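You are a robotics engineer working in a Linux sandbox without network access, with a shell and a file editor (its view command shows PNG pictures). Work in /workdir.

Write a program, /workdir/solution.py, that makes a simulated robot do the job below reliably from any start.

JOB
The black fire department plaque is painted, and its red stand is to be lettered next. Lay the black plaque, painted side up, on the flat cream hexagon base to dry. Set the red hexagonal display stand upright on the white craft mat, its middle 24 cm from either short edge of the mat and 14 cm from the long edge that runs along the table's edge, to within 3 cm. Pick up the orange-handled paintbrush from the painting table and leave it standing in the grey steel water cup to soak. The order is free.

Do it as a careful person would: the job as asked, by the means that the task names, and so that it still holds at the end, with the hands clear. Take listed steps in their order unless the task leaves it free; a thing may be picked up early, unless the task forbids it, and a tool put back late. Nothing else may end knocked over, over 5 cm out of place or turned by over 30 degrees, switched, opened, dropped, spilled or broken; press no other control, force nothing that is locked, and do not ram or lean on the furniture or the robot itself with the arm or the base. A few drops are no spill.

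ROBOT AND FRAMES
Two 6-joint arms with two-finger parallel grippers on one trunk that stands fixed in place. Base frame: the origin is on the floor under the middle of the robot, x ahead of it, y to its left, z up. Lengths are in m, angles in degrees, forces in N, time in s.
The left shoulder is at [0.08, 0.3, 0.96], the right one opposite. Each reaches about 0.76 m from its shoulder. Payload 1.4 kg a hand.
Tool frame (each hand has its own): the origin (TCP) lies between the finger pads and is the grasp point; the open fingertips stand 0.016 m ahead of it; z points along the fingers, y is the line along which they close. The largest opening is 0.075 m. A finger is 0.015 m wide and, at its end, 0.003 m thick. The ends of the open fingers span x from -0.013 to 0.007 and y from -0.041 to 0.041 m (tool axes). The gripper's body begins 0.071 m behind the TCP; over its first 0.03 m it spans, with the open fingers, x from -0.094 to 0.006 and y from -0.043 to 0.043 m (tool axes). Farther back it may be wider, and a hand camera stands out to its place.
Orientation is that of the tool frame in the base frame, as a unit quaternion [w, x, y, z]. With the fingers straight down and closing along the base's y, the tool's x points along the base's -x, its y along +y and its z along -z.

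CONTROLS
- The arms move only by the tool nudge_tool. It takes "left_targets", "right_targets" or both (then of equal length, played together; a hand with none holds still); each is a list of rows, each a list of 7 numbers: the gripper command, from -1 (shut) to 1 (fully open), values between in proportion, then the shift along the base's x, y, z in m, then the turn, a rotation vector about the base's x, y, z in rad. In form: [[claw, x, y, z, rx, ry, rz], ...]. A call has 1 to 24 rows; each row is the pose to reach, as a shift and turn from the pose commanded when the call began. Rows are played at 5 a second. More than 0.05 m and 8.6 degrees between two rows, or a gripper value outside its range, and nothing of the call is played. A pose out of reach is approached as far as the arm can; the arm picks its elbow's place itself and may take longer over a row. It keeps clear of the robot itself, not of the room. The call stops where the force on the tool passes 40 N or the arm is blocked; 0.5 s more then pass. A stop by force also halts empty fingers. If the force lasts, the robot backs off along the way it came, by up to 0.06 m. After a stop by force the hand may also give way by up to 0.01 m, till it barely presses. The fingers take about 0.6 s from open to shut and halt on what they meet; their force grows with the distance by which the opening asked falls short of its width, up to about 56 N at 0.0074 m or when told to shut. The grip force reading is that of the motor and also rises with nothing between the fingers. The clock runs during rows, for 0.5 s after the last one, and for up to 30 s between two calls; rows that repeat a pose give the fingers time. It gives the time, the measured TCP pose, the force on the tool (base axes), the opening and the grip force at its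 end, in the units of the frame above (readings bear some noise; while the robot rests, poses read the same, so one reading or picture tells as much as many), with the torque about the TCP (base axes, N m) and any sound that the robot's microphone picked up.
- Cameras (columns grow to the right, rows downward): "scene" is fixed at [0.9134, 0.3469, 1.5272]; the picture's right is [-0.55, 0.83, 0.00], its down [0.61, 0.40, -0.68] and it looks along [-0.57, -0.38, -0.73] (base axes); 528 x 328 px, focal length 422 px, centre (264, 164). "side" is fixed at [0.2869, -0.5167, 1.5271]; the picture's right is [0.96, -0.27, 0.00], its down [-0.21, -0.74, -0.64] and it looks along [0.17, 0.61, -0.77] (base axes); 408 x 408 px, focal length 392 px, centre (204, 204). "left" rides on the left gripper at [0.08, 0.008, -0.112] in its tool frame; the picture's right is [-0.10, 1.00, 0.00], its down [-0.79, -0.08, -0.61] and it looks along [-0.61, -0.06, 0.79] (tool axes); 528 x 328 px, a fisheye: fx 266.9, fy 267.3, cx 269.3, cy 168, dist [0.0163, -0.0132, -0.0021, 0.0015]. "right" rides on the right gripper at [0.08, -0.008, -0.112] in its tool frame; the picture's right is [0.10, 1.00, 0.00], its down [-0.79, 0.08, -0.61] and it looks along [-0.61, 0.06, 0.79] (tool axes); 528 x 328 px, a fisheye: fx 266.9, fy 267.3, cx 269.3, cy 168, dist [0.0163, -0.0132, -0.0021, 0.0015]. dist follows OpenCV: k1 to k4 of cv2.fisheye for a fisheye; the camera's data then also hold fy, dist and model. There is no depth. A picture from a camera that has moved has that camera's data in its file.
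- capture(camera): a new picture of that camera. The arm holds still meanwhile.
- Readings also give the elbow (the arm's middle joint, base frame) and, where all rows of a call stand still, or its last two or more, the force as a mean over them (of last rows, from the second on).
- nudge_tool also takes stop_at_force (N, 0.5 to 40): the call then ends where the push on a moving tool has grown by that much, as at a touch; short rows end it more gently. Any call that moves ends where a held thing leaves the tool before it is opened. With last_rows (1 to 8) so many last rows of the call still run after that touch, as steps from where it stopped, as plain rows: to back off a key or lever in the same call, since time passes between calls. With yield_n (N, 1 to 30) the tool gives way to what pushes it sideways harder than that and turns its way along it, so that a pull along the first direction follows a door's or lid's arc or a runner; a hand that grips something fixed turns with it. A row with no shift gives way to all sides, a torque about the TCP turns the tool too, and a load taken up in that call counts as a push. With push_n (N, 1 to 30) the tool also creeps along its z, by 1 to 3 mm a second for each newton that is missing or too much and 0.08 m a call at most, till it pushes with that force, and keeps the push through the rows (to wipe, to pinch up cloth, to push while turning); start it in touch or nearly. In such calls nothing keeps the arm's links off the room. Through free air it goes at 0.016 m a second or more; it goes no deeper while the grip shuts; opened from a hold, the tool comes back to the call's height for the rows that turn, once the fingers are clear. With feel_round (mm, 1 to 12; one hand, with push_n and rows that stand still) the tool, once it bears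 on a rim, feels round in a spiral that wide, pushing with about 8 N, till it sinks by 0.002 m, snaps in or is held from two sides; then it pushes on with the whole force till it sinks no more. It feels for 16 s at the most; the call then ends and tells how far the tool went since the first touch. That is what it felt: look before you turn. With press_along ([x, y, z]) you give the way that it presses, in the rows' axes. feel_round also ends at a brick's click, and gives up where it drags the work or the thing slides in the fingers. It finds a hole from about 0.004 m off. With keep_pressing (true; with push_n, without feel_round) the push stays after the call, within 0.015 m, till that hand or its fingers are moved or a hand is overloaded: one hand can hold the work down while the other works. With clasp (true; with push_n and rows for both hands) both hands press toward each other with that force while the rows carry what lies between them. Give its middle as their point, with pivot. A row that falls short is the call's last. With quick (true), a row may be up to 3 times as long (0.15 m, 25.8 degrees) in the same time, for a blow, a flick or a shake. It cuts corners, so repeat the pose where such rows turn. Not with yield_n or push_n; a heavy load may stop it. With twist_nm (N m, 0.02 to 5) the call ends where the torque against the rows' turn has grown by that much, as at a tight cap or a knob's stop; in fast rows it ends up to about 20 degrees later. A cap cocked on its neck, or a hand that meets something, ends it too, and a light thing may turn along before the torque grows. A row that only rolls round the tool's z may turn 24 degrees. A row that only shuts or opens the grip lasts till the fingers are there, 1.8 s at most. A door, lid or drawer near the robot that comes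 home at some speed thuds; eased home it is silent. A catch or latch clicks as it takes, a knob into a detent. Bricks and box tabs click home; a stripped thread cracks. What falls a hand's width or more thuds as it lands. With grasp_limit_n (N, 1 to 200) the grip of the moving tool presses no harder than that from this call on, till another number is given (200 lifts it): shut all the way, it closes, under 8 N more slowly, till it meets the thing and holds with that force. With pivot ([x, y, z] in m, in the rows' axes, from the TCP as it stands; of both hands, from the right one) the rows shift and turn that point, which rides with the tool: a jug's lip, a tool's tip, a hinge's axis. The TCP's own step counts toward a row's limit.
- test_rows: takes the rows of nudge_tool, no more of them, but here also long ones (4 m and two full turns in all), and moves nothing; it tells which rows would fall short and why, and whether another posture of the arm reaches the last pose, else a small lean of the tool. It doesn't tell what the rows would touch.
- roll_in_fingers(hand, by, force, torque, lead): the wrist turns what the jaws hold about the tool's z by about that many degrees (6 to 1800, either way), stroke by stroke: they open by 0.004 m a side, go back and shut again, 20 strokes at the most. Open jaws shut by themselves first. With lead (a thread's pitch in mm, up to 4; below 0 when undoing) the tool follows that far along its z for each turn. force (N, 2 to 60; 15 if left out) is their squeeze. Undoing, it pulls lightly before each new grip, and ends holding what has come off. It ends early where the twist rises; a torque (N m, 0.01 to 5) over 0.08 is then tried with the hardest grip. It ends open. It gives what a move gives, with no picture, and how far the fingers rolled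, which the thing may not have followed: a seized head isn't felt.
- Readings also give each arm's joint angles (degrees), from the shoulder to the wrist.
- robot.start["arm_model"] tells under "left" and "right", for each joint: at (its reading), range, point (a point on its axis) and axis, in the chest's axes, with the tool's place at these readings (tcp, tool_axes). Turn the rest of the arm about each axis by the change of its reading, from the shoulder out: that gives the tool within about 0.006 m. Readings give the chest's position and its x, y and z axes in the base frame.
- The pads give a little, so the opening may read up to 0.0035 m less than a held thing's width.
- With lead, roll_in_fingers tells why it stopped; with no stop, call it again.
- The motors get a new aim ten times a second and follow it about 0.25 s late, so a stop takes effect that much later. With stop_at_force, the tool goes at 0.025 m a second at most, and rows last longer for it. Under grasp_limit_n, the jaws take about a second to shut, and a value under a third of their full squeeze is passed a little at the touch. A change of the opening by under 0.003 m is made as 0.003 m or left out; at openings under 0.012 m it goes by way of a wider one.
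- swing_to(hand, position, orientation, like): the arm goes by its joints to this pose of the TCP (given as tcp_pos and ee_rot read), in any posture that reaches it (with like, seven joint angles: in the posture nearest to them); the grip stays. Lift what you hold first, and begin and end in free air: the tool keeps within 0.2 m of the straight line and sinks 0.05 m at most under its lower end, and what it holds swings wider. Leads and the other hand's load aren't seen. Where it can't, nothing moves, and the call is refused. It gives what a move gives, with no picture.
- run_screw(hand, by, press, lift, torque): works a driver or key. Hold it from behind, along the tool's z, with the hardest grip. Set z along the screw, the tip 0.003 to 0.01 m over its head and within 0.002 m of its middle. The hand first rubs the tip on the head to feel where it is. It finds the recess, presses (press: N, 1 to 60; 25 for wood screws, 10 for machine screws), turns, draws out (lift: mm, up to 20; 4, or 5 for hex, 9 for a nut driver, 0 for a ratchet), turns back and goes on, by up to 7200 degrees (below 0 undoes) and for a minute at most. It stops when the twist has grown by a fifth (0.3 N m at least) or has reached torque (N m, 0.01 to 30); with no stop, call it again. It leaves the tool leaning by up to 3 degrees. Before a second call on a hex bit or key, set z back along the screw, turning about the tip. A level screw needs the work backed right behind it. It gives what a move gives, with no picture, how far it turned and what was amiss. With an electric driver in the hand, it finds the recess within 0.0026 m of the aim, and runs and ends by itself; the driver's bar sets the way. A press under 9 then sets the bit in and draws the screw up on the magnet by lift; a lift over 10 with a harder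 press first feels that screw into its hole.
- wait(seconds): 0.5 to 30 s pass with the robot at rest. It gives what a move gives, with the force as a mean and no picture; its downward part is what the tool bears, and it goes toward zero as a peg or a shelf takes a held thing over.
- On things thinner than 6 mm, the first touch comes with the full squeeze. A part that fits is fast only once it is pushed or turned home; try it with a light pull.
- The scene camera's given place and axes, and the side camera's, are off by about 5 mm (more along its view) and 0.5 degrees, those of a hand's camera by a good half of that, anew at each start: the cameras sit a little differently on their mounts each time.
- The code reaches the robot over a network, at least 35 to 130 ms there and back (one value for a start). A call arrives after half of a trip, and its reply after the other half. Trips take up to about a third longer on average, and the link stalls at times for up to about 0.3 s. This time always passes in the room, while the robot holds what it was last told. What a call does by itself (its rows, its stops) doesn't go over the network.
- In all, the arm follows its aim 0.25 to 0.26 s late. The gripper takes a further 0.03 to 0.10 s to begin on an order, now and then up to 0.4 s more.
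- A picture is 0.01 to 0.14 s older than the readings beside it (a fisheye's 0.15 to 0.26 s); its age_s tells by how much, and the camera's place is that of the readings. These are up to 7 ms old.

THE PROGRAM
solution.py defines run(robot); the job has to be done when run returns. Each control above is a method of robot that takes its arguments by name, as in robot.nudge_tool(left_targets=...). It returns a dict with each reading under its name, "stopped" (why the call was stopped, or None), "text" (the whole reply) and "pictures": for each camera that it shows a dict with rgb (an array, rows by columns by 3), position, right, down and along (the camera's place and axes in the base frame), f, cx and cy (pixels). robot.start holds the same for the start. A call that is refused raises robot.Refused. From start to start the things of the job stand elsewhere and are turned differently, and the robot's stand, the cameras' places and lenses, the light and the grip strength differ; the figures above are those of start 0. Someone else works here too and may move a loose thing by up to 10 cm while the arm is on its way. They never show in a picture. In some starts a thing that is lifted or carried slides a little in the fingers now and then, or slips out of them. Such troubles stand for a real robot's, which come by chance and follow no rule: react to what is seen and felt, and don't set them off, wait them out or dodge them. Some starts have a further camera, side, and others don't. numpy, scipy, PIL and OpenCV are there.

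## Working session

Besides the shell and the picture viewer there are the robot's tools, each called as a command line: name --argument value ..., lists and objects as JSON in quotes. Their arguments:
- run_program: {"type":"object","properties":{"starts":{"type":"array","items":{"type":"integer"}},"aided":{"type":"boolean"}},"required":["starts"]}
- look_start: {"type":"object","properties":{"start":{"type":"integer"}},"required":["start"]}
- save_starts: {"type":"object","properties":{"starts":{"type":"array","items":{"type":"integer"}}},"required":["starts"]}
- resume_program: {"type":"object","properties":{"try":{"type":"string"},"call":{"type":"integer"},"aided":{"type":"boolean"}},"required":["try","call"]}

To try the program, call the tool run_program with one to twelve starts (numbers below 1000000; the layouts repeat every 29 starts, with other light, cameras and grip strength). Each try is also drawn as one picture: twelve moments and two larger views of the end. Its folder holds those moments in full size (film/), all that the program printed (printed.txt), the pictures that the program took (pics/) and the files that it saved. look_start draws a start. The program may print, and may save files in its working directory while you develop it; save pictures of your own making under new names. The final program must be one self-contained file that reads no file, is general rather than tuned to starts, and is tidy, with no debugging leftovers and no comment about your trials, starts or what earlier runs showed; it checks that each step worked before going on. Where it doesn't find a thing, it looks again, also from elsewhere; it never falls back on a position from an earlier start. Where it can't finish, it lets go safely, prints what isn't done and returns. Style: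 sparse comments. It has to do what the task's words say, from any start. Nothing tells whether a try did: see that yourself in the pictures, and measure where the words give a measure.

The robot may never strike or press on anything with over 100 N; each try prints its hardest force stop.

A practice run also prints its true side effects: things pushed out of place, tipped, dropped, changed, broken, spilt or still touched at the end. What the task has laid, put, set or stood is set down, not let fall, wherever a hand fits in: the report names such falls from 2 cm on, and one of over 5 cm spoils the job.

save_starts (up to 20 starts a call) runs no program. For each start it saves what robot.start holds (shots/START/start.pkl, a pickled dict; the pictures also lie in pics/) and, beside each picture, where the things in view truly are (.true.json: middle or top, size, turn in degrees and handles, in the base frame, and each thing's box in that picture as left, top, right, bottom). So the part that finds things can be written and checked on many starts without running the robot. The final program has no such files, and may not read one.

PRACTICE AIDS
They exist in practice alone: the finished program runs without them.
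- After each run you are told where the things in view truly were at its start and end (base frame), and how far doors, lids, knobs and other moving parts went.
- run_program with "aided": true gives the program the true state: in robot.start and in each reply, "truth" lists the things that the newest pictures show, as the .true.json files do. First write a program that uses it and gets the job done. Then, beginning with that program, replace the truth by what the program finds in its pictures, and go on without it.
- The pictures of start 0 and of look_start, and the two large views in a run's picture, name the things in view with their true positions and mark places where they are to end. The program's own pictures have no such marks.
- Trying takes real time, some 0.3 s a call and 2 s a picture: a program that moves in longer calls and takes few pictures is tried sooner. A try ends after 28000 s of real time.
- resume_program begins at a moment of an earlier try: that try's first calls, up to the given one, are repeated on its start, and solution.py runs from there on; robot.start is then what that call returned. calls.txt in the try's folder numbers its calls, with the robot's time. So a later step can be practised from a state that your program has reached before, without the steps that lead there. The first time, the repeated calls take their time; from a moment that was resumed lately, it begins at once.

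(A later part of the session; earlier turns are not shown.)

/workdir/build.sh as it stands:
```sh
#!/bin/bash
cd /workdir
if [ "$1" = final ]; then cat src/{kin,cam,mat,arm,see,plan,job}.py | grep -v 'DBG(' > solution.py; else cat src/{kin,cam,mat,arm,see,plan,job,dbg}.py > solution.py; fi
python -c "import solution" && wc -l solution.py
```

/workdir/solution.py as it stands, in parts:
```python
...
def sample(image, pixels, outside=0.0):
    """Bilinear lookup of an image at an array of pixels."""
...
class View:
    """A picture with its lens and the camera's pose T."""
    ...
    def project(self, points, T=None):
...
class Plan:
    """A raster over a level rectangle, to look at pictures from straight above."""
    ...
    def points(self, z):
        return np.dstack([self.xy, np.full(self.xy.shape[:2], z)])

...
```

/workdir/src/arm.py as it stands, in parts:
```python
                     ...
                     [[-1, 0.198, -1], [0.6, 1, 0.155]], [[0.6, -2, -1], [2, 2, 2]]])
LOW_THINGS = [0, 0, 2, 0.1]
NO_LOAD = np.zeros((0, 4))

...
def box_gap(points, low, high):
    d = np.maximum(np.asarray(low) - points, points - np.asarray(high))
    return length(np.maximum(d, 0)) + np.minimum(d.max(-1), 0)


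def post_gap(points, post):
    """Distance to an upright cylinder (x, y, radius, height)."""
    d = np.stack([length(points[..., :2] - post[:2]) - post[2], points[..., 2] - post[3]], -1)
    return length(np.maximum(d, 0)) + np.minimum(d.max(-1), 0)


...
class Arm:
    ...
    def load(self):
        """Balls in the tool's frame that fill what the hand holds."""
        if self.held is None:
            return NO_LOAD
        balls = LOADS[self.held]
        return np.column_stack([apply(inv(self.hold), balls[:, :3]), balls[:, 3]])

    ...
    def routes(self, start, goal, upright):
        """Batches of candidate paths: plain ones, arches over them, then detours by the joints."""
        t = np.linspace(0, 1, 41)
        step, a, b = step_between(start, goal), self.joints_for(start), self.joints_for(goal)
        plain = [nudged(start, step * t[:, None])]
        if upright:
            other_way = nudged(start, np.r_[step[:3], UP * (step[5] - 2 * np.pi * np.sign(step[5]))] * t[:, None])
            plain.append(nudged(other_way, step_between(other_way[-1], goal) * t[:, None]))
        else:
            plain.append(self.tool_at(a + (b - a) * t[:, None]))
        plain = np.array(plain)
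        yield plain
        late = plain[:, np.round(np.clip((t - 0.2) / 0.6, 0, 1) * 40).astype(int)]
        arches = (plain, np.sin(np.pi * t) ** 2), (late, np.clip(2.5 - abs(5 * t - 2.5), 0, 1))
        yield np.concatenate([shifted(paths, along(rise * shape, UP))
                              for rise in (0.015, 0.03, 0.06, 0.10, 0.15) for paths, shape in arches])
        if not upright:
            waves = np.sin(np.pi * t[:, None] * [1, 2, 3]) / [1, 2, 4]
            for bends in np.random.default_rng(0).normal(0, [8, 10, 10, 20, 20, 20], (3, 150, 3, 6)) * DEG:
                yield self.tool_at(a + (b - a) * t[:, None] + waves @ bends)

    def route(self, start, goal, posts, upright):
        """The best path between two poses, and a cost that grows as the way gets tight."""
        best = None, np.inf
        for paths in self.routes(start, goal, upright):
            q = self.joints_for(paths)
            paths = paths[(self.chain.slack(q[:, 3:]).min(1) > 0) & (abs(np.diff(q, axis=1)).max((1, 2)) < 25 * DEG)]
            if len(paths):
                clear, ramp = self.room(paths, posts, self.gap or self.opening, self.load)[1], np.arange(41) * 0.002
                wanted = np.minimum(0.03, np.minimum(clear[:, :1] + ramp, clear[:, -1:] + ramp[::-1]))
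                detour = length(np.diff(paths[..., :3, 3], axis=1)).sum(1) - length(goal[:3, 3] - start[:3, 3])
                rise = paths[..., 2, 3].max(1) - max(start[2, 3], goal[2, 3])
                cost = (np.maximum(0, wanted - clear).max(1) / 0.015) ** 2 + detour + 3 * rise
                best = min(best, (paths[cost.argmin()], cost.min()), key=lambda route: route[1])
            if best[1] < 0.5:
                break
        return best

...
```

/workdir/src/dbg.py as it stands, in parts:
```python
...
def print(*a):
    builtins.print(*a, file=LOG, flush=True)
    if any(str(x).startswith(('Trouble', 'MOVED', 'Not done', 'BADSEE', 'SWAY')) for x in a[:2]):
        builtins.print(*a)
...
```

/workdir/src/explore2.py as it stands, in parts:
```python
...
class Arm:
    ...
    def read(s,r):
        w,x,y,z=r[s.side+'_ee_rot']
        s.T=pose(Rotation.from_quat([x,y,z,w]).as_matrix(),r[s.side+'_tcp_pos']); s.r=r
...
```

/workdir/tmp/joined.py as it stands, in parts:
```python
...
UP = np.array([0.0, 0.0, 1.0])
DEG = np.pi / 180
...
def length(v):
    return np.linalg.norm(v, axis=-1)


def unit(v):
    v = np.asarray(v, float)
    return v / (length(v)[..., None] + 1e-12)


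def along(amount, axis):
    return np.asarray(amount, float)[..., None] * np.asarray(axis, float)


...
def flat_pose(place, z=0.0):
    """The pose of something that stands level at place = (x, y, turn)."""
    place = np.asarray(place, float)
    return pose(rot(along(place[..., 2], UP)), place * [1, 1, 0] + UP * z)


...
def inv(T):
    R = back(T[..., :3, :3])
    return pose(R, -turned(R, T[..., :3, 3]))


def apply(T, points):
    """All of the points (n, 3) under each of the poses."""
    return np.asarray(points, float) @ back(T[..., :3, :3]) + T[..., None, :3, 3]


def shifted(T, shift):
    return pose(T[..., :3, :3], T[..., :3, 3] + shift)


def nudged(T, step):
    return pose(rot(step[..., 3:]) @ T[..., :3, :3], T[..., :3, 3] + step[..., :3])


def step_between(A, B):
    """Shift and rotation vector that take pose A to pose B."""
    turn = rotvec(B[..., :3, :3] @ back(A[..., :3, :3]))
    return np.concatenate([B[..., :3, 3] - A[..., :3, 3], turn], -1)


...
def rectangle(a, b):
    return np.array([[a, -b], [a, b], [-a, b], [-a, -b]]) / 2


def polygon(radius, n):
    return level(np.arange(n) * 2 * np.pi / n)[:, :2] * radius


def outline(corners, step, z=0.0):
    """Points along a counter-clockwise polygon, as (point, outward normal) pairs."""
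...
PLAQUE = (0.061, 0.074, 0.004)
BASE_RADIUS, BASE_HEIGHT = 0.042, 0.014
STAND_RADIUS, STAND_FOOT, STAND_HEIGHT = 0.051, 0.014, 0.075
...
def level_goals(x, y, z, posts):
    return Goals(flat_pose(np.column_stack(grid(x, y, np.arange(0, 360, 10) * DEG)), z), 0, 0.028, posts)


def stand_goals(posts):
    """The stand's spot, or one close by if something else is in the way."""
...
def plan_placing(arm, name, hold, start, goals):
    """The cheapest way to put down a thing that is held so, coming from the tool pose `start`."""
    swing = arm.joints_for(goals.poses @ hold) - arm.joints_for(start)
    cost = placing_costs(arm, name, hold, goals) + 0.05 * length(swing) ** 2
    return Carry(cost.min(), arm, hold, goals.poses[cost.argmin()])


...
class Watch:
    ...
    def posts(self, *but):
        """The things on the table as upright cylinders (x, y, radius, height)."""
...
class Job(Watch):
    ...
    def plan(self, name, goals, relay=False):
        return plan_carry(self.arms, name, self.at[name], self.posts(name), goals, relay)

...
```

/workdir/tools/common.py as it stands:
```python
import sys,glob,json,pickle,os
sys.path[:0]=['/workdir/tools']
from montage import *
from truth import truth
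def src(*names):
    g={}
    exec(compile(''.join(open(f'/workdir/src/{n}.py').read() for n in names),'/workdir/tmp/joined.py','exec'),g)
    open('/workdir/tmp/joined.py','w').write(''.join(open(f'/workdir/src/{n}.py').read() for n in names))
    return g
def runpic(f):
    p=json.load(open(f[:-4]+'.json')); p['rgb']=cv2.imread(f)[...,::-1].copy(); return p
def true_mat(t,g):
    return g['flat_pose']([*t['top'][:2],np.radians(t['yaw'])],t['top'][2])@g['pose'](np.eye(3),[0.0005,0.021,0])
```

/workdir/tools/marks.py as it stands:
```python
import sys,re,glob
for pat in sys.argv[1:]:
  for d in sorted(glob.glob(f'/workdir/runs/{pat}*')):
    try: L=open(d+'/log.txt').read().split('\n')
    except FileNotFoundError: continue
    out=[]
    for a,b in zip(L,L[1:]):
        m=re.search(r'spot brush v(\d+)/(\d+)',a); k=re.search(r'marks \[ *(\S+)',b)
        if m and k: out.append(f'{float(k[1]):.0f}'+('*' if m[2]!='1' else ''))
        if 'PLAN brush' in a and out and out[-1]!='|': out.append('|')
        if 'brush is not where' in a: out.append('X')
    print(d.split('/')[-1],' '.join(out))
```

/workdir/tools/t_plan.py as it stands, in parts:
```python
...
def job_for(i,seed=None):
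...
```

run_program --starts '[250001,101]' --aided true

```text
start 250001: the program ran to its end; ended at 222 s after 173 calls; force stops 0; side effects: none; picture: runs/025_start250001/film.png
truly, at the start (base frame, m): black plaque middle [0.353, 0.073, 0.764], turned 179.0 degrees; bare hexagon base middle [0.554, 0.107, 0.769], turned -135.0 degrees; red display stand middle [0.437, 0.248, 0.799], turned -49.0 degrees; craft mat top [0.375, 0.092, 0.762], turned -45.0 degrees; round brush middle [0.452, -0.015, 0.766], turned -167.0 degrees; steel water cup middle [0.652, -0.191, 0.805], turned -131.0 degrees; monkey bust middle [0.462, 0.379, 0.806], turned -45.0 degrees; crumpled paper towel middle [0.318, 0.326, 0.772], its own corners [[0.335, 0.304, 0.77], [0.342, 0.338, 0.769], [0.3, 0.346, 0.764], [0.295, 0.316, 0.769]], 57% lying open; used paper towel middle [0.364, 0.39, 0.772], its own corners [[0.397, 0.382, 0.767], [0.369, 0.421, 0.773], [0.339, 0.408, 0.763], [0.353, 0.362, 0.766]], 71% lying open; black bottle cap middle [0.427, 0.395, 0.766], turned -45.0 degrees; bottle cap middle [0.551, 0.316, 0.831], turned -129.0 degrees; explorer figure middle [0.519, 0.361, 0.791], turned -45.0 degrees; thinner bottle middle [0.551, 0.316, 0.794], turned -129.0 degrees; tape scrap middle [0.495, -0.202, 0.762], its own corners [[0.483, -0.219, 0.76], [0.516, -0.196, 0.762], [0.507, -0.184, 0.762], [0.474, -0.207, 0.76]], 100% lying open; nozzle cap middle [0.58, 0.238, 0.891], turned -100.0 degrees; paint palette middle [0.28, 0.209, 0.767], turned -24.0 degrees
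truly, at the end (base frame, m): black plaque middle [0.555, 0.109, 0.778], turned -42.0 degrees; bare hexagon base middle [0.554, 0.107, 0.769], turned -135.0 degrees; red display stand middle [0.379, 0.087, 0.799], turned -74.0 degrees; craft mat top [0.375, 0.092, 0.762], turned -45.0 degrees; round brush middle [0.673, -0.195, 0.836], turned 166.0 degrees; steel water cup middle [0.652, -0.191, 0.805], turned -131.0 degrees; crumpled paper towel middle [0.318, 0.326, 0.772], its own corners [[0.335, 0.304, 0.77], [0.342, 0.338, 0.769], [0.3, 0.346, 0.764], [0.295, 0.316, 0.769]], 57% lying open; paint palette middle [0.28, 0.209, 0.767], turned -24.0 degrees; used paper towel middle [0.364, 0.39, 0.772], its own corners [[0.397, 0.382, 0.767], [0.369, 0.421, 0.773], [0.339, 0.408, 0.763], [0.353, 0.362, 0.766]], 71% lying open; monkey bust middle [0.462, 0.379, 0.806], turned -45.0 degrees; black bottle cap middle [0.427, 0.395, 0.766], turned -45.0 degrees; rescue worker figure middle [0.431, 0.454, 0.792], turned -45.0 degrees; bottle cap middle [0.551, 0.316, 0.831], turned -129.0 degrees; nozzle cap middle [0.58, 0.238, 0.891], turned -100.0 degrees; tape scrap middle [0.495, -0.202, 0.762], its own corners [[0.483, -0.219, 0.76], [0.516, -0.196, 0.762], [0.507, -0.184, 0.762], [0.474, -0.207, 0.76]], 100% lying open; explorer figure middle [0.519, 0.361, 0.791], turned -45.0 degrees
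Trouble: the brush is not where it was

start 101: the program ran to its end; ended at 287 s after 206 calls; force stops 0; side effects: none; picture: runs/025_start101/film.png
truly, at the start (base frame, m): black plaque middle [0.38, 0.063, 0.764], turned -49.0 degrees; bare hexagon base middle [0.523, 0.127, 0.769], turned -45.0 degrees; red display stand middle [0.401, 0.278, 0.799], turned 146.0 degrees; craft mat top [0.375, 0.092, 0.762], turned -45.0 degrees; round brush middle [0.513, 0.005, 0.766], turned 100.0 degrees; steel water cup middle [0.691, -0.19, 0.805], turned -34.0 degrees; monkey bust middle [0.462, 0.379, 0.806], turned -45.0 degrees; crumpled paper towel middle [0.318, 0.326, 0.772], its own corners [[0.335, 0.304, 0.77], [0.342, 0.338, 0.769], [0.3, 0.346, 0.764], [0.295, 0.316, 0.769]], 57% lying open; used paper towel middle [0.364, 0.39, 0.772], its own corners [[0.397, 0.382, 0.767], [0.369, 0.421, 0.773], [0.339, 0.408, 0.763], [0.353, 0.362, 0.766]], 71% lying open; black bottle cap middle [0.427, 0.395, 0.766], turned -45.0 degrees; bottle cap middle [0.551, 0.316, 0.831], turned -129.0 degrees; explorer figure middle [0.519, 0.361, 0.791], turned -45.0 degrees; thinner bottle middle [0.551, 0.316, 0.794], turned -129.0 degrees; tape scrap middle [0.495, -0.202, 0.762], its own corners [[0.483, -0.219, 0.76], [0.516, -0.196, 0.762], [0.507, -0.184, 0.762], [0.474, -0.207, 0.76]], 100% lying open; paint palette middle [0.28, 0.209, 0.767], turned -24.0 degrees; nozzle cap middle [0.58, 0.238, 0.891], turned -100.0 degrees
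truly, at the end (base frame, m): black plaque middle [0.529, 0.127, 0.778], turned 14.0 degrees; bare hexagon base middle [0.526, 0.128, 0.769], turned -45.0 degrees; red display stand middle [0.388, 0.102, 0.799], turned 123.0 degrees; craft mat top [0.375, 0.092, 0.762], turned -45.0 degrees; round brush middle [0.708, -0.202, 0.836], turned 141.0 degrees; steel water cup middle [0.691, -0.19, 0.805], turned -34.0 degrees; crumpled paper towel middle [0.318, 0.326, 0.772], its own corners [[0.335, 0.304, 0.77], [0.342, 0.338, 0.769], [0.3, 0.346, 0.764], [0.295, 0.316, 0.769]], 57% lying open; used paper towel middle [0.364, 0.39, 0.772], its own corners [[0.397, 0.382, 0.767], [0.369, 0.421, 0.773], [0.339, 0.408, 0.763], [0.353, 0.362, 0.766]], 71% lying open; paint palette middle [0.257, 0.181, 0.767], turned -45.0 degrees; monkey bust middle [0.462, 0.379, 0.806], turned -45.0 degrees; black bottle cap middle [0.427, 0.395, 0.766], turned -45.0 degrees; rescue worker figure middle [0.431, 0.454, 0.792], turned -45.0 degrees; bottle cap middle [0.551, 0.316, 0.831], turned -129.0 degrees; tape scrap middle [0.495, -0.202, 0.762], its own corners [[0.483, -0.219, 0.76], [0.516, -0.196, 0.762], [0.507, -0.184, 0.762], [0.474, -0.207, 0.76]], 100% lying open; nozzle cap middle [0.58, 0.238, 0.891], turned -100.0 degrees; explorer figure middle [0.519, 0.361, 0.791], turned -45.0 degrees
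Trouble: stopped in row 15 (left hand): the held thing left the tool; the commanded pose is now the measured one
MOVED brush during brush 126 [-55.9 -43.1  15.    0.    0. ]
```

```bash
cd /workdir && cp old/final_a.py solution.py && PYTHONPATH=tools python3 tools/marks.py 025 && grep -v "look#\|marks" runs/025_start101/log.txt | cut -c1-200 | awk 'NR>5 && NR<48'
```

```text
025_start101 33* 54* | 52 57 60 | 54 66 71 |
025_start250001 -4* -6* | 38 X 19* | 28 43 54 |
[28 42s] spot plaque v12/3 0.49 (true 0.49 other 0.29) err [ 0.3 -1.9 -0.   0.5]  
[28 42s] way up plaque 387.2
[32 45s] spot base v15/3 0.24 (true 0.24 other 0.08) err [ 0.8 -0.9 -0.   0. ]  
[32 45s] way up base None
[32 45s] PLAN plaque 0.27 left lean 5 A to [ 80.2 107.5  14. ]
[34 51s] spot plaque v16/1 0.49 (true 0.49 other 0.23) err [ 0.9 -1.5 -0.   0.5]  
[36 53s] spot plaque v17/1 0.50 (true 0.50 other 0.23) err [ 0.7 -1.3 -0.   0.7]  
[38 56s] down -0.5 0.2 11.1 lag 4.7 6.0
[39 57s] down 0.5 -0.8 6.0 lag 5.1 6.0
[40 58s] down -0.2 -0.3 0.8 lag 5.2 6.0
[41 59s] down -0.2 -0.3 0.5 lag 8.9 6.0
[42 60s] down -0.2 -0.3 0.3 lag 12.7 6.0
[42 60s] at goal [-0.2 -0.3  0.3  0.   0.  -0.1]
[43 60s] spot plaque v18/1 0.48 (true 0.48 other 0.24) err [ 0.5 -1.  -0.   0.7]  
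[44 63s] opening 60.0
[45 64s] opening 60.0
[45 64s] PLAN plaque 0.26 left lean 5 B to [ 80.2 107.5  14. ]
[46 69s] send l 19 [-23.6 -13.2   7.7   0.   -0.2 -10.8] [-8.2, 4.3, -0.4] stopped in row 15 (left hand): the held thing left the tool; the commanded pose is now the measured one {}
Trouble: stopped in row 15 (left hand): the held thing left the tool; the commanded pose is now the measured one
      truth: plaque now [52.5 50.4 54.  10.  16. ] was [ 23.5 -38.   -4.    2.    0. ]
[53 76s] spot plaque v21/3 0.44 (true 0.44 other 0.29) err [ 1.4 -1.1  0.1  0. ]  
[57 81s] spot plaque v24/3 0.47 (true 0.47 other 0.28) err [ 1.1 -0.8  0.1  0. ]  
[57 81s] way up plaque 341.2
[57 81s] PLAN plaque 1.37 left lean 5 A to [ 80.2 107.5  14. ]
[59 86s] spot plaque v25/1 0.49 (true 0.49 other 0.28) err [ 1.  -2.  -0.2  0. ]  
[61 88s] spot plaque v26/1 0.50 (true 0.50 other 0.30) err [ 0.7 -2.4 -0.4  0. ]  
[63 91s] down 4.4 1.0 12.6 lag 1.2 6.0
[64 92s] down -0.2 0.3 6.1 lag 3.2 6.0
[65 93s] down -0.5 -0.0 4.0 lag 5.9 6.0
[66 94s] down -0.5 -0.2 3.8 lag 9.7 6.0
[67 95s] down -0.5 0.1 3.5 lag 13.4 6.0
[68 96s] send l 2 [ 0.3  1.5 17.3  0.  -0.4  0.4] [-5.9, 3.8, 8.8] None {}
[68 96s] down -0.8 0.5 3.4 lag 17.3 6.0
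[69 97s] send l 2 [ 0.3  1.4 21.   0.1 -0.3  0.3] [-6.0, 3.3, 11.3] None {}
[69 97s] down -0.8 0.5 3.1 lag 21.0 6.0
[69 97s] at goal [-0.8  0.5  3.1  0.1  0.3  0.1]
[70 97s] spot plaque v27/1 0.47 (true 0.47 other 0.31) err [ 0.1 -1.5 -0.3  0. ]  
[71 100s] send l 3 [-1.9  1.2 18.8  0.3 -0.1  0.3] [-2.6, 1.2, 9.2] None {}
[71 100s] opening 60.0
[72 101s] opening 60.0
[72 101s] PLAN plaque 0.22 left lean 4 A to [ 80.2 107.5  14. ]
[73 104s] opening 60.0
```

```bash
cd /workdir && python3 - <<'E'
from PIL import Image, ImageDraw
import os
d='runs/025_start101/pics/'
ns=[n for n in sorted(os.listdir(d)) if n.endswith('side.png')]
print(ns)
ns=ns[2:]
w=h=200
M=Image.new('RGB',(6*w,((len(ns)+5)//6)*h))
for i,n in enumerate(ns):
    im=Image.open(d+n).convert('RGB').resize((w,h)); ImageDraw.Draw(im).text((4,4),n,fill=(255,255,0))
    M.paste(im,((i%6)*w,(i//6)*h))
M.save('/tmp/p101.png')
E
```

```text
['000_side.png', '004_side.png', '028_side.png', '033_side.png', '037_side.png', '063_side.png', '067_side.png', '092_side.png', '107_side.png', '111_side.png', '117_side.png', '166_side.png', '177_side.png', '187_side.png', '192_side.png', '218_side.png', '222_side.png', '227_side.png', '231_side.png']
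```

View /tmp/p101.png

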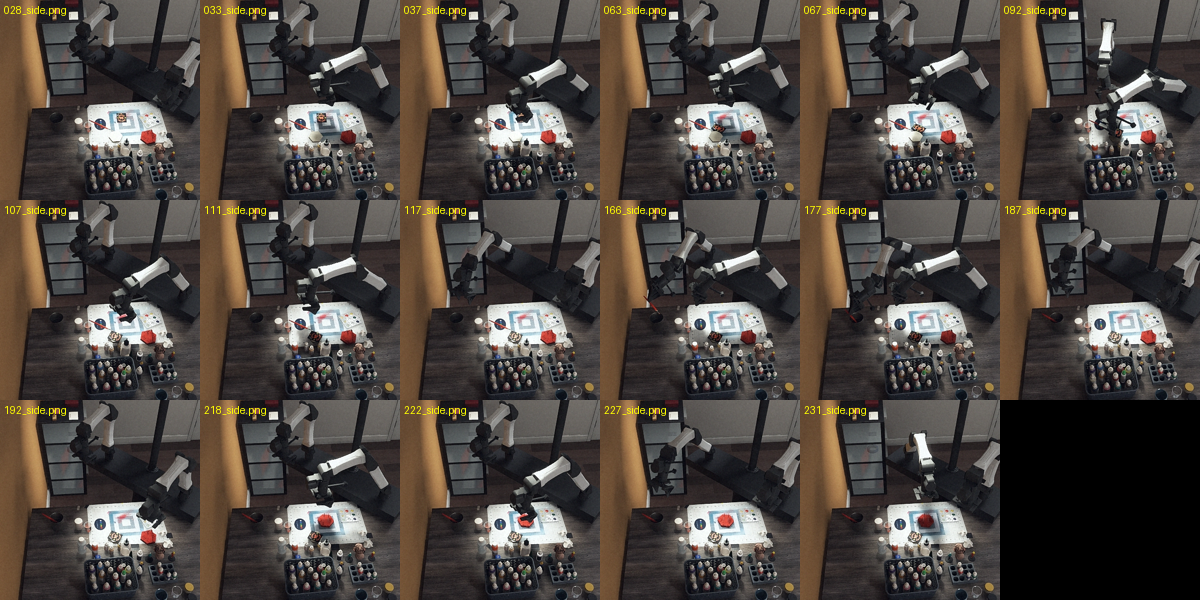

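```bash
cd /workdir && grep -v "look#\|marks" runs/025_start101/log.txt | cut -c1-170 | awk '/PLAN stand/{f=1} f' | head -24; python3 - <<'E'
from PIL import Image, ImageDraw
import os
d='runs/025_start101/pics/'
ns=[n for n in sorted(os.listdir(d)) if n.endswith('left.png') and 186<int(n[:3])<218]
print(ns)
w,h=400,248
M=Image.new('RGB',(3*w,((len(ns)+2)//3)*h))
for i,n in enumerate(ns):
    im=Image.open(d+n).convert('RGB').resize((w,h)); ImageDraw.Draw(im).text((4,4),n,fill=(255,255,0))
    M.paste(im,((i%3)*w,(i//3)*h))
M.save('/tmp/p101.png')
E
```

```text
[168 235s] PLAN stand 0.2 left lean 30 A to [  0.  -24.5   0. ]
[170 239s] spot stand v59/1 0.32 (true 0.32 other 0.10) err [ 1.2  1.  -0.  -2. ]  
[172 241s] spot stand v60/1 0.35 (true 0.36 other 0.14) err [-0.3  0.6 -0.   1. ]  
[175 244s] at goal [ 0.1 -0.6 -1.9 -0.3  0.1 -0. ]
[176 244s] spot stand v61/1 0.33 (true 0.33 other 0.11) err [-0.1  0.1 -0.   1. ]  
[177 248s] opening 30.8
[178 250s] opening 30.8
[178 250s] PLAN stand 0.02 left lean 30 B to [  0.  -24.5   0. ]
[179 253s] opening 30.8
      truth: stand now [ -4.  -17.5 159.   38.    1. ] was [-113.6  128.9  191.    37.     0. ]
[180 253s] INHAND stand v62 0.20 seen-true [ -0.5 -17.4  24.8] exp-true [ 0.2 -6.1 24.7] tilt true 1.0 seen 0.5 exp 0.5
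[182 256s] send l 3 [ 5.7 -6.6 18.1 -1.  -1.6 -0.7] [-0.4, -3.8, 10.7] None {}
[182 256s] down 5.4 2.2 23.9 lag 18.1 12.0
[183 257s] send l 2 [ 5.7 -6.6 21.9 -0.9 -1.7 -0.7] [-0.8, -2.9, 12.6] None {}
[183 257s] down 5.4 2.2 23.7 lag 21.9 12.0
[184 258s] send l 2 [ 8.5 -6.7 25.3 -1.  -2.7 -0.6] [-2.1, -0.6, 13.0] None {}
[184 258s] down 7.5 4.1 23.1 lag 25.3 12.0
[184 258s] at goal [ 7.5  4.1 23.1  1.6 -1.9  0.1]
[184 258s] opening 30.8
      truth: stand now [  1.6  -4.7 168.   37.    0. ] was [ -4.  -17.5 159.   38.    1. ]
[192 267s] spot stand v65/3 0.36 (true 0.36 other 0.12) err [ 0.6 -0.7 -0.  -0. ]  
[192 267s] way up stand 246.5
[196 270s] spot plaque v68/3 0.46 (true 0.46 other 0.29) err [-0.6 -0.5 -0.   0.5]  
[196 270s] way up plaque 276.8
['190_left.png', '194_left.png', '196_left.png', '200_left.png', '205_left.png', '216_left.png']
```

View /tmp/p101.png

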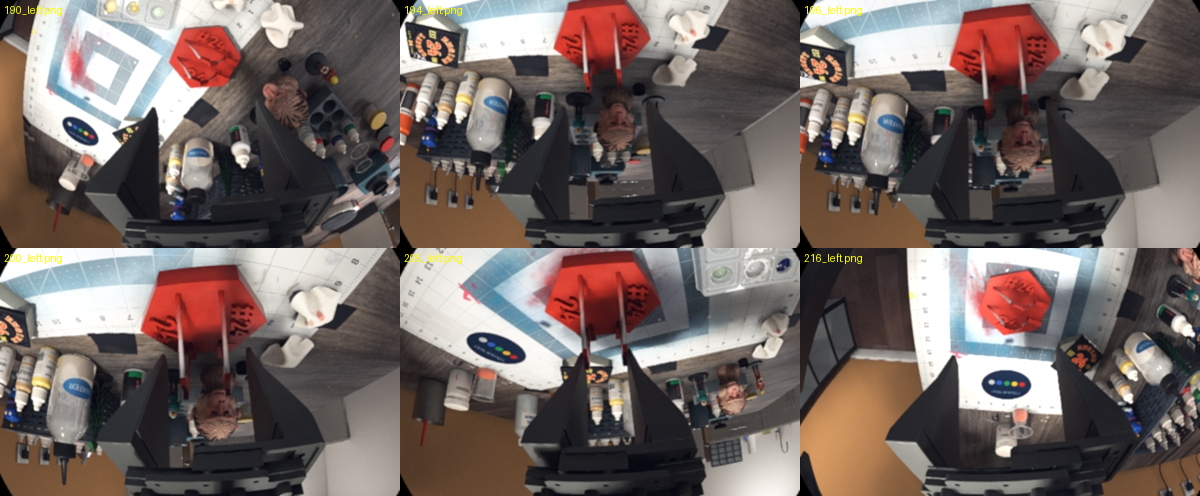

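```bash
cd /workdir && cat tools/views.py | head -40; cat > /tmp/top.py <<'E'
import sys,pickle,cv2,numpy as np
sys.path.insert(0,'/workdir')
import solution as S
d=pickle.load(open('/workdir/runs/025_start250001/views.pkl','rb'))
out=[]
for i in (0,3):
    v=d['views'][i]
    V=S.View.__new__(S.View); V.f,V.c,V.dist,V.T=v['f'],v['c'],v['dist'],v['T']
    rgb=cv2.imdecode(v['jpg'],1).astype(np.float32)
    P=S.Plan((-0.26,-0.12),(0.06,0.2),0.0006)
    im=S.sample(rgb,V.project(P.points(0.008)))[::-1].astype(np.uint8).copy()
    for x in np.arange(-0.25,0.06,0.05):
        c=int((x+0.26)/0.0006); cv2.line(im,(c,0),(c,600),(0,160,0),1); cv2.putText(im,f'{x:.2f}',(c+2,12),0,0.4,(255,0,0))
    for y in np.arange(-0.1,0.2,0.05):
        r=im.shape[0]-int((y+0.12)/0.0006); cv2.line(im,(0,r),(600,r),(0,160,0),1); cv2.putText(im,f'{y:.2f}',(2,r-2),0,0.4,(255,0,0))
    out.append(im)
cv2.imwrite('/tmp/top.png',np.hstack(out)[...,::-1])
E
python3 /tmp/top.py; grep -n "def routes" -A42 src/arm.py | grep -n DBG; grep -n "def travel" -A7 src/arm.py
```

```text
import sys; sys.path[:0]=['/workdir/tools']
from common import *
def loadrun(d): return pickle.load(open(f'/workdir/runs/{d}/views.pkl','rb'))
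def rgb(v): return cv2.imdecode(v['jpg'],1)
def mkview(G,v):
    T=v['told']
    p=dict(rgb=rgb(v),f=v['f'][0],fy=v['f'][1],cx=v['c'][0]+.5,cy=v['c'][1]+.5,right=T[:3,0],down=T[:3,1],along=T[:3,2],position=T[:3,3])
    if v['dist'] is not None: p.update(model='fisheye',dist=v['dist'])
    V=G['View'](p); V.T=v['T']; V.free=cv2.imdecode(v['free'],0).astype(np.float32); V.cam=v['cam']
    return V
if __name__=='__main__':
    D=loadrun(sys.argv[1]); ids=eval(sys.argv[2]); n=int(sys.argv[3]); sc=float(sys.argv[4]) if len(sys.argv)>4 else 1
    ims=[]
    for i in ids:
        if i>=len(D['views']): break
        v=D['views'][i]; im=cv2.resize(rgb(v)[...,::-1],None,fx=sc,fy=sc,interpolation=cv2.INTER_CUBIC if sc>1 else cv2.INTER_AREA)
        cv2.putText(im,f"{i} {v['cam']} {v['label']}",(5,16),0,0.5,(0,255,0),1); ims.append(im)
    cv2.imwrite('/workdir/tmp/m.png',mont(ims,n))
41:362-        DBG('travel', self, goal, cost)
360:    def travel(self, goal, posts, upright=False, pace=0.028):
361-        path, cost = self.route(self.tool, goal, posts, upright)
362-        DBG('travel', self, goal, cost)
363-        if cost > 6:
364-            raise Trouble(f"no clear way for the {self.side} arm")
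365-        self.follow(path, pace)
366-
367-    def viewpoint(self, target, posts, aside=0.0, distance=0.3, over=(20, 14, 8)):
```

View /tmp/top.png

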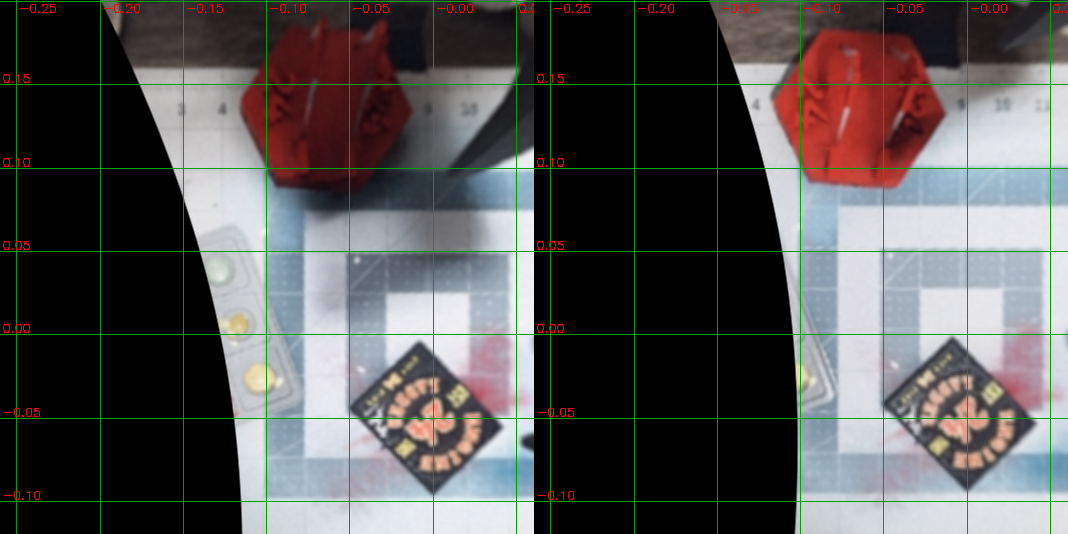

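```bash
cd /workdir && cp -r src old/src_v024 && python3 - <<'E'
p='src/arm.py'; s=open(p).read()
old='''LOW_THINGS = [0, 0, 2, 0.1]
'''
new='''PALETTE_SIDE = ([-1, -1, -1], [-0.11, 0.068, 0.012])
LOW_THINGS = [0, 0, 2, 0.1]
'''
assert old in s; s=s.replace(old,new)
old='''        """Batches of candidate paths: plain ones, arches over them, then detours by the joints."""
'''
new='''        """Batches of candidate paths: plain or bowed ones, arches over them, then detours by the joints."""
'''
assert old in s; s=s.replace(old,new)
old='''            plain.append(nudged(other_way, step_between(other_way[-1], goal) * t[:, None]))
'''
new=old+'''            bow = along(np.minimum(1, 1.6 * np.sin(np.pi * t)), unit(np.cross(UP, step[:3])))
            plain = [shifted(path, wide * bow) for path in plain for wide in np.linspace(-0.04, 0.04, 11)]
'''
assert old in s; s=s.replace(old,new)
old='''    def route(self, start, goal, posts, upright):
'''
new='''    def grazing(self, paths, posts):
        """How much closer than need be each path takes the load to things it would meet if it slid down."""
        under = apply(paths, self.load[:, :3]) * [1, 1, 0]
        gaps = [box_gap(under, *PALETTE_SIDE)] + [post_gap(under, np.array(post)) for post in posts]
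        gaps = (np.array(gaps) - self.load[:, 3]).min(-1)
        return (np.minimum(0.02, gaps[..., [0, -1]].min(-1)) - gaps.min(-1)).max(0).clip(0)

'''+old
assert old in s; s=s.replace(old,new)
old='''                best = min(best, (paths[cost.argmin()], cost.min()), key=lambda route: route[1])
'''
new='''                if upright:
                    cost += 15 * self.grazing(paths, posts)
'''+old
assert old in s; s=s.replace(old,new)
open(p,'w').write(s)
E
cat tools/t_plan.py | head -50; grep -n "upright\|lying(placing)\|!= \"brush\", 0" src/job.py
```

```text
import sys,time; sys.path[:0]=['/workdir/tools']
from common import *
G=src('kin','cam','mat','arm','see','plan','job'); G['DBG']=lambda *a:None
globals().update({k:v for k,v in G.items() if not k.startswith('__')})
NAMES = {'plaque': 'black plaque', 'base': 'bare hexagon base', 'stand': 'red display stand', 'brush': 'round brush', 'cup': 'steel water cup'}
class Fake:
    Refused=KeyError
    def __init__(s,i): s.start=pickle.load(open(f'/workdir/shots/{i}/start.pkl','rb'))
def job_for(i,seed=None):
    T=truth(i); m=T['craft mat']; M=true_mat(m,G); job=Job(Fake(i))
    for a in job.arms:
        a.mat=M
        if seed is not None: a.errors[3:6]=np.random.default_rng(seed+i).normal(0,2.5,3)*DEG
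    for k,n in NAMES.items():
        if n not in T: T=truth(i+29)
        p=apply(inv(M),[T[n]['centre']])[0]; job.at[k]=flat_pose([*p[:2],(T[n]['yaw']-m['yaw'])*DEG])
    return job
def desc(job,name,c):
    if c.arm is None: return f'{name[:2]} inf'
    e=[np.degrees(c.arm.joints_for(X)[2]) for X in (job.at[name]@c.hold,hover(job.at[name]@c.hold,.055),c.placing@c.hold,shifted(c.placing@c.hold,UP*(.115 if c.placing[2,2]<.9 else .028)))]
    return f'{name[:2]} {c.arm.side[0]} {c.cost:4.2f} el {min(e[:2]):3.0f} {min(e[2:]):3.0f} x{c.hold[0,3]*1e3:3.0f} y{c.hold[1,3]*1e3:3.0f} sk{np.degrees(wrap(np.arctan2(c.hold[1,1],c.hold[0,1]),np.pi/2)):3.0f} cl{min(c.arm.room(hover(job.at[name]@c.hold,h),job.posts(name),APPROACH_GAP[name],NO_LOAD)[1] for h in (0,.028,.055))*1e3:3.0f}'
if __name__=='__main__':
  for i in eval(sys.argv[1]):
    job=job_for(i,eval(sys.argv[2]) if len(sys.argv)>2 else None); t=time.time(); out=[]
    c=job.plan('plaque',level_goals(*job.at['base'][:2,3],BASE_HEIGHT,job.posts('plaque','base'))); out.append(desc(job,'plaque',c)); job.at['plaque']=c.placing
    g=cup_goals(job.at['cup'],job.posts('brush')); c=job.plan('brush',g); out.append(desc(job,'brush',c))
    if c.cost>1.2:
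        r=job.plan('brush',relay_goals(job.arms,g),True); out.append('relay '+desc(job,'brush',r))
    del job.at['brush']
    out.insert(1,desc(job,'stand',job.plan('stand',stand_goals(job.posts('stand')))))
    print(f'{i:2d}',' | '.join(out),'%.0fs'%(time.time()-t),flush=True)
43:        """The things on the table as upright cylinders (x, y, radius, height)."""
229:        arm.travel(shifted(placing @ arm.hold, UP * goals.rise), self.in_the_way(arm), lying(placing), 0.018)
357:                arm.travel(shifted(goal, UP * 0.028), self.in_the_way(arm), arm.held != "brush", 0.018)
```

```bash
cd /workdir && cat > tools/t_bow.py <<'E'
import sys; sys.path[:0]=['/workdir/tools']
from t_plan import *
PAL=inv(flat_pose([-0.150,-0.005,21*DEG]))
def stats(job,name,goals):
    c=job.plan(name,goals); arm=c.arm
    start=shifted(job.at[name]@c.hold,UP*0.025); arm.held,arm.hold,arm.gap,arm.opening=name,c.hold,0,0.03 if name=='stand' else 0.06
    pl=plan_placing(arm,name,c.hold,start,goals).placing
    goal=shifted(pl@c.hold,UP*0.028); t=time.time()
    path,cost=arm.route(start,goal,job.posts(),True); t=time.time()-t
    out=[]
    shape=np.pad(outline(polygon(STAND_RADIUS,6) if name=='stand' else rectangle(*PLAQUE[:2]),0.004)[:,0,:2],((0,0),(0,1)))
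    straight=nudged(start,step_between(start,goal)*np.linspace(0,1,41)[:,None])
    for P in (straight,path):
        pts=apply(P@inv(c.hold),shape)*[1,1,0]
        pal=box_gap(apply(PAL,pts.reshape(-1,3))[:,:2],[-.055,-.058],[.055,.058]).min()
        oth=box_gap(apply(inv(job.at['plaque']),pts.reshape(-1,3))[:,:2],[-.0305,-.037],[.0305,.037]).min() if name=='stand' else 0
        out.append((pal*1e3,oth*1e3))
    bow=length(path[20,:2,3]-straight[20,:2,3]); top=(path@inv(c.hold))[:,2,3].max()
    arm.held=None; job.at[name]=pl
    return f'{name[:2]} bow{bow*1e3:3.0f} top{top*1e3:3.0f} c{cost:4.1f} {t:3.1f}s pal{out[0][0]:4.0f}>{out[1][0]:3.0f}'+(f' pq{out[0][1]:3.0f}>{out[1][1]:3.0f}' if name=='stand' else '')
for i in eval(sys.argv[1]):
    job=job_for(i)
    a=stats(job,'plaque',level_goals(*job.at['base'][:2,3],BASE_HEIGHT,job.posts('plaque','base')))
    del job.at['brush']
    print(f'{i:2d}',a,'|',stats(job,'stand',stand_goals(job.posts('stand'))),flush=True)
E
nproc; for r in "range(0,8)" "range(8,15)" "range(15,22)" "range(22,29)"; do OMP_NUM_THREADS=1 PYTHONPATH=tools python3 tools/t_bow.py "$r" > "/tmp/bow_$r.txt" 2>&1 & done; wait; cat /tmp/bow_*.txt | sort -n
```

```text
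2
    from common import *
    from common import *
    from common import *
    from common import *
    from montage import *
    from montage import *
    from montage import *
    from montage import *
    from t_plan import *
    from t_plan import *
    from t_plan import *
    from t_plan import *
    import pickle,numpy as np,cv2,sys
    import pickle,numpy as np,cv2,sys
    import pickle,numpy as np,cv2,sys
    import pickle,numpy as np,cv2,sys
  File "/workdir/tools/common.py", line 3, in <module>
  File "/workdir/tools/common.py", line 3, in <module>
  File "/workdir/tools/common.py", line 3, in <module>
  File "/workdir/tools/common.py", line 3, in <module>
  File "/workdir/tools/montage.py", line 1, in <module>
  File "/workdir/tools/montage.py", line 1, in <module>
  File "/workdir/tools/montage.py", line 1, in <module>
  File "/workdir/tools/montage.py", line 1, in <module>
  File "/workdir/tools/t_bow.py", line 2, in <module>
  File "/workdir/tools/t_bow.py", line 2, in <module>
  File "/workdir/tools/t_bow.py", line 2, in <module>
  File "/workdir/tools/t_bow.py", line 2, in <module>
  File "/workdir/tools/t_plan.py", line 2, in <module>
  File "/workdir/tools/t_plan.py", line 2, in <module>
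  File "/workdir/tools/t_plan.py", line 2, in <module>
  File "/workdir/tools/t_plan.py", line 2, in <module>
ModuleNotFoundError: No module named 'cv2'
ModuleNotFoundError: No module named 'cv2'
ModuleNotFoundError: No module named 'cv2'
ModuleNotFoundError: No module named 'cv2'
Traceback (most recent call last):
Traceback (most recent call last):
Traceback (most recent call last):
Traceback (most recent call last):
```

```bash
cd /workdir && rm /tmp/bow_*; for r in "range(0,15)" "range(15,29)"; do OMP_NUM_THREADS=1 python3 tools/t_bow.py "$r" > "/tmp/bow_$r.txt" 2>&1 & done; wait; cat /tmp/bow_*.txt | sort -n
```

```text
 0 pl bow  0 top 57 c 0.1 0.4s pal  36> 36 | st bow 16 top 28 c 0.3 0.0s pal  21> 29 pq 38> 23
 1 pl bow 24 top 42 c 0.4 0.0s pal  49> 29 | st bow 24 top 28 c 0.5 0.0s pal   0> 17 pq 47> 23
 2 pl bow  0 top 57 c 0.1 0.3s pal  60> 60 | st bow  8 top 57 c 0.5 0.2s pal   2>  8 pq 17>  9
 3 pl bow  8 top 42 c 0.4 0.0s pal  74> 67 | st bow  8 top 57 c 0.4 0.2s pal   1>  6 pq 14>  6
 4 pl bow  8 top 57 c 0.1 0.4s pal  77> 77 | st bow 16 top 28 c 0.3 0.0s pal  21> 29 pq 39> 23
 5 pl bow  0 top 57 c 0.1 0.3s pal  69> 69 | st bow  8 top 28 c 0.4 0.0s pal  24> 27 pq 35> 27
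 6 pl bow  8 top 42 c 0.4 0.0s pal  61> 54 | st bow 16 top 28 c 0.3 0.0s pal  20> 30 pq 38> 22
 7 pl bow  0 top 42 c 0.4 0.0s pal  42> 42 | st bow 16 top 28 c 0.3 0.0s pal  20> 30 pq 38> 22
 8 pl bow  0 top 57 c 0.1 0.4s pal  20> 20 | st bow 16 top 28 c 0.3 0.0s pal  21> 29 pq 37> 30
 9 pl bow 32 top 57 c 0.1 0.4s pal  67> 62 | st bow 16 top 28 c 0.3 0.0s pal  20> 30 pq 66> 50
10 pl bow 16 top 94 c 0.2 0.4s pal  58> 58 | st bow  8 top 57 c 0.5 0.2s pal  21> 13 pq  4> 11
11 pl bow 32 top 42 c 0.4 0.0s pal  93> 61 | st bow 24 top 28 c 0.4 0.0s pal  -3> 16 pq 49> 25
12 pl bow 32 top 42 c 0.4 0.0s pal 109> 79 | st bow 40 top 28 c 0.4 0.0s pal   0> 22 pq 83> 43
13 pl bow  0 top 64 c 0.1 0.4s pal  50> 50 | st bow 32 top 28 c 0.5 0.0s pal -10> 10 pq 50> 18
14 pl bow 40 top 57 c 0.2 0.4s pal  71> 46 | st bow 24 top 28 c 0.5 0.0s pal  -3>  8 pq 47> 23
15 pl bow 16 top 42 c 0.5 0.0s pal  68> 62 | st bow  0 top 28 c 0.5 0.0s pal  21> 21 pq 24> 24
16 pl bow 40 top 42 c 0.4 0.0s pal  49> 29 | st bow 16 top 28 c 0.3 0.0s pal  20> 30 pq 38> 22
17 pl bow  0 top 57 c 0.1 0.4s pal  73> 73 | st bow  0 top 57 c 0.6 0.2s pal   6>  6 pq -1> -1
18 pl bow  8 top 57 c 0.1 0.4s pal  33> 33 | st bow 16 top 28 c 0.3 0.0s pal  20> 30 pq 41> 25
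19 pl bow 16 top 42 c 0.4 0.0s pal  44> 30 | st bow 16 top 28 c 0.5 0.0s pal  -4> 11 pq 39> 23
20 pl bow 40 top 42 c 0.5 0.0s pal 106> 69 | st bow 16 top 28 c 0.3 0.0s pal  21> 30 pq 36> 20
21 pl bow 40 top 42 c 0.4 0.0s pal  29> 27 | st bow  8 top 28 c 0.3 0.0s pal  28> 32 pq 67> 59
22 pl bow  0 top 57 c 0.1 0.3s pal  60> 60 | st bow 16 top 28 c 0.3 0.0s pal  21> 29 pq 38> 23
23 pl bow 24 top 72 c 0.2 0.3s pal  77> 77 | st bow 16 top 28 c 0.3 0.0s pal  21> 29 pq 38> 23
24 pl bow  0 top 57 c 0.1 0.2s pal  74> 74 | st bow  8 top 57 c 0.5 0.2s pal  21> 13 pq  2>  9
25 pl bow  0 top 57 c 0.1 0.4s pal  52> 52 | st bow  8 top 28 c 0.4 0.0s pal  20> 28 pq 25> 17
26 pl bow 16 top 57 c 0.1 0.4s pal 129>123 | st bow 16 top 28 c 0.3 0.0s pal  21> 29 pq 70> 54
27 pl bow  0 top 57 c 0.1 0.4s pal  38> 38 | st bow  0 top 57 c 0.4 0.2s pal  21> 21 pq  7>  7
28 pl bow  8 top 42 c 0.4 0.0s pal 104> 96 | st bow 24 top 57 c 0.5 0.2s pal  -7> 13 pq 26>  2
```

```bash
cd /workdir && python3 - <<'E'
p='src/arm.py'; s=open(p).read()
old='''PALETTE_SIDE = ([-1, -1, -1], [-0.11, 0.068, 0.012])
LOW_THINGS = [0, 0, 2, 0.1]
NO_LOAD = np.zeros((0, 4))
'''
new='''LOW_THINGS = [0, 0, 2, 0.1]
NO_LOAD = np.zeros((0, 4))

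# The end of the mat where the palette lies; level loads are carried round it.
PALETTE_SIDE = ([-1, -1, -1], [-0.11, 0.068, 0.012])
'''
assert old in s; open(p,'w').write(s.replace(old,new))
E
./build.sh final && diff old/final_a.py solution.py; cp solution.py old/final_b.py; md5sum solution.py; python3 -c "print([(s,s%29) for s in (101,146,147,148,156,157,158,159,162,164,173)])"
```

```text
1571 solution.py
401a402,404
> # The end of the mat where the palette lies; level loads are carried round it.
> PALETTE_SIDE = ([-1, -1, -1], [-0.11, 0.068, 0.012])
> 
705c708
<         """Batches of candidate paths: plain ones, arches over them, then detours by the joints."""
---
>         """Batches of candidate paths: plain or bowed ones, arches over them, then detours by the joints."""
711a715,716
>             bow = along(np.minimum(1, 1.6 * np.sin(np.pi * t)), unit(np.cross(UP, step[:3])))
>             plain = [shifted(path, wide * bow) for path in plain for wide in np.linspace(-0.04, 0.04, 11)]
724a730,736
>     def grazing(self, paths, posts):
>         """How much closer than need be each path takes the load to things it would meet if it slid down."""
>         under = apply(paths, self.load[:, :3]) * [1, 1, 0]
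>         gaps = [box_gap(under, *PALETTE_SIDE)] + [post_gap(under, np.array(post)) for post in posts]
>         gaps = (np.array(gaps) - self.load[:, 3]).min(-1)
>         return (np.minimum(0.02, gaps[..., [0, -1]].min(-1)) - gaps.min(-1)).max(0).clip(0)
> 
736a749,750
>                 if upright:
>                     cost += 15 * self.grazing(paths, posts)
9fd68945d5fa30c5ac2106e97e4645ad  solution.py
[(101, 14), (146, 1), (147, 2), (148, 3), (156, 11), (157, 12), (158, 13), (159, 14), (162, 17), (164, 19), (173, 28)]
```

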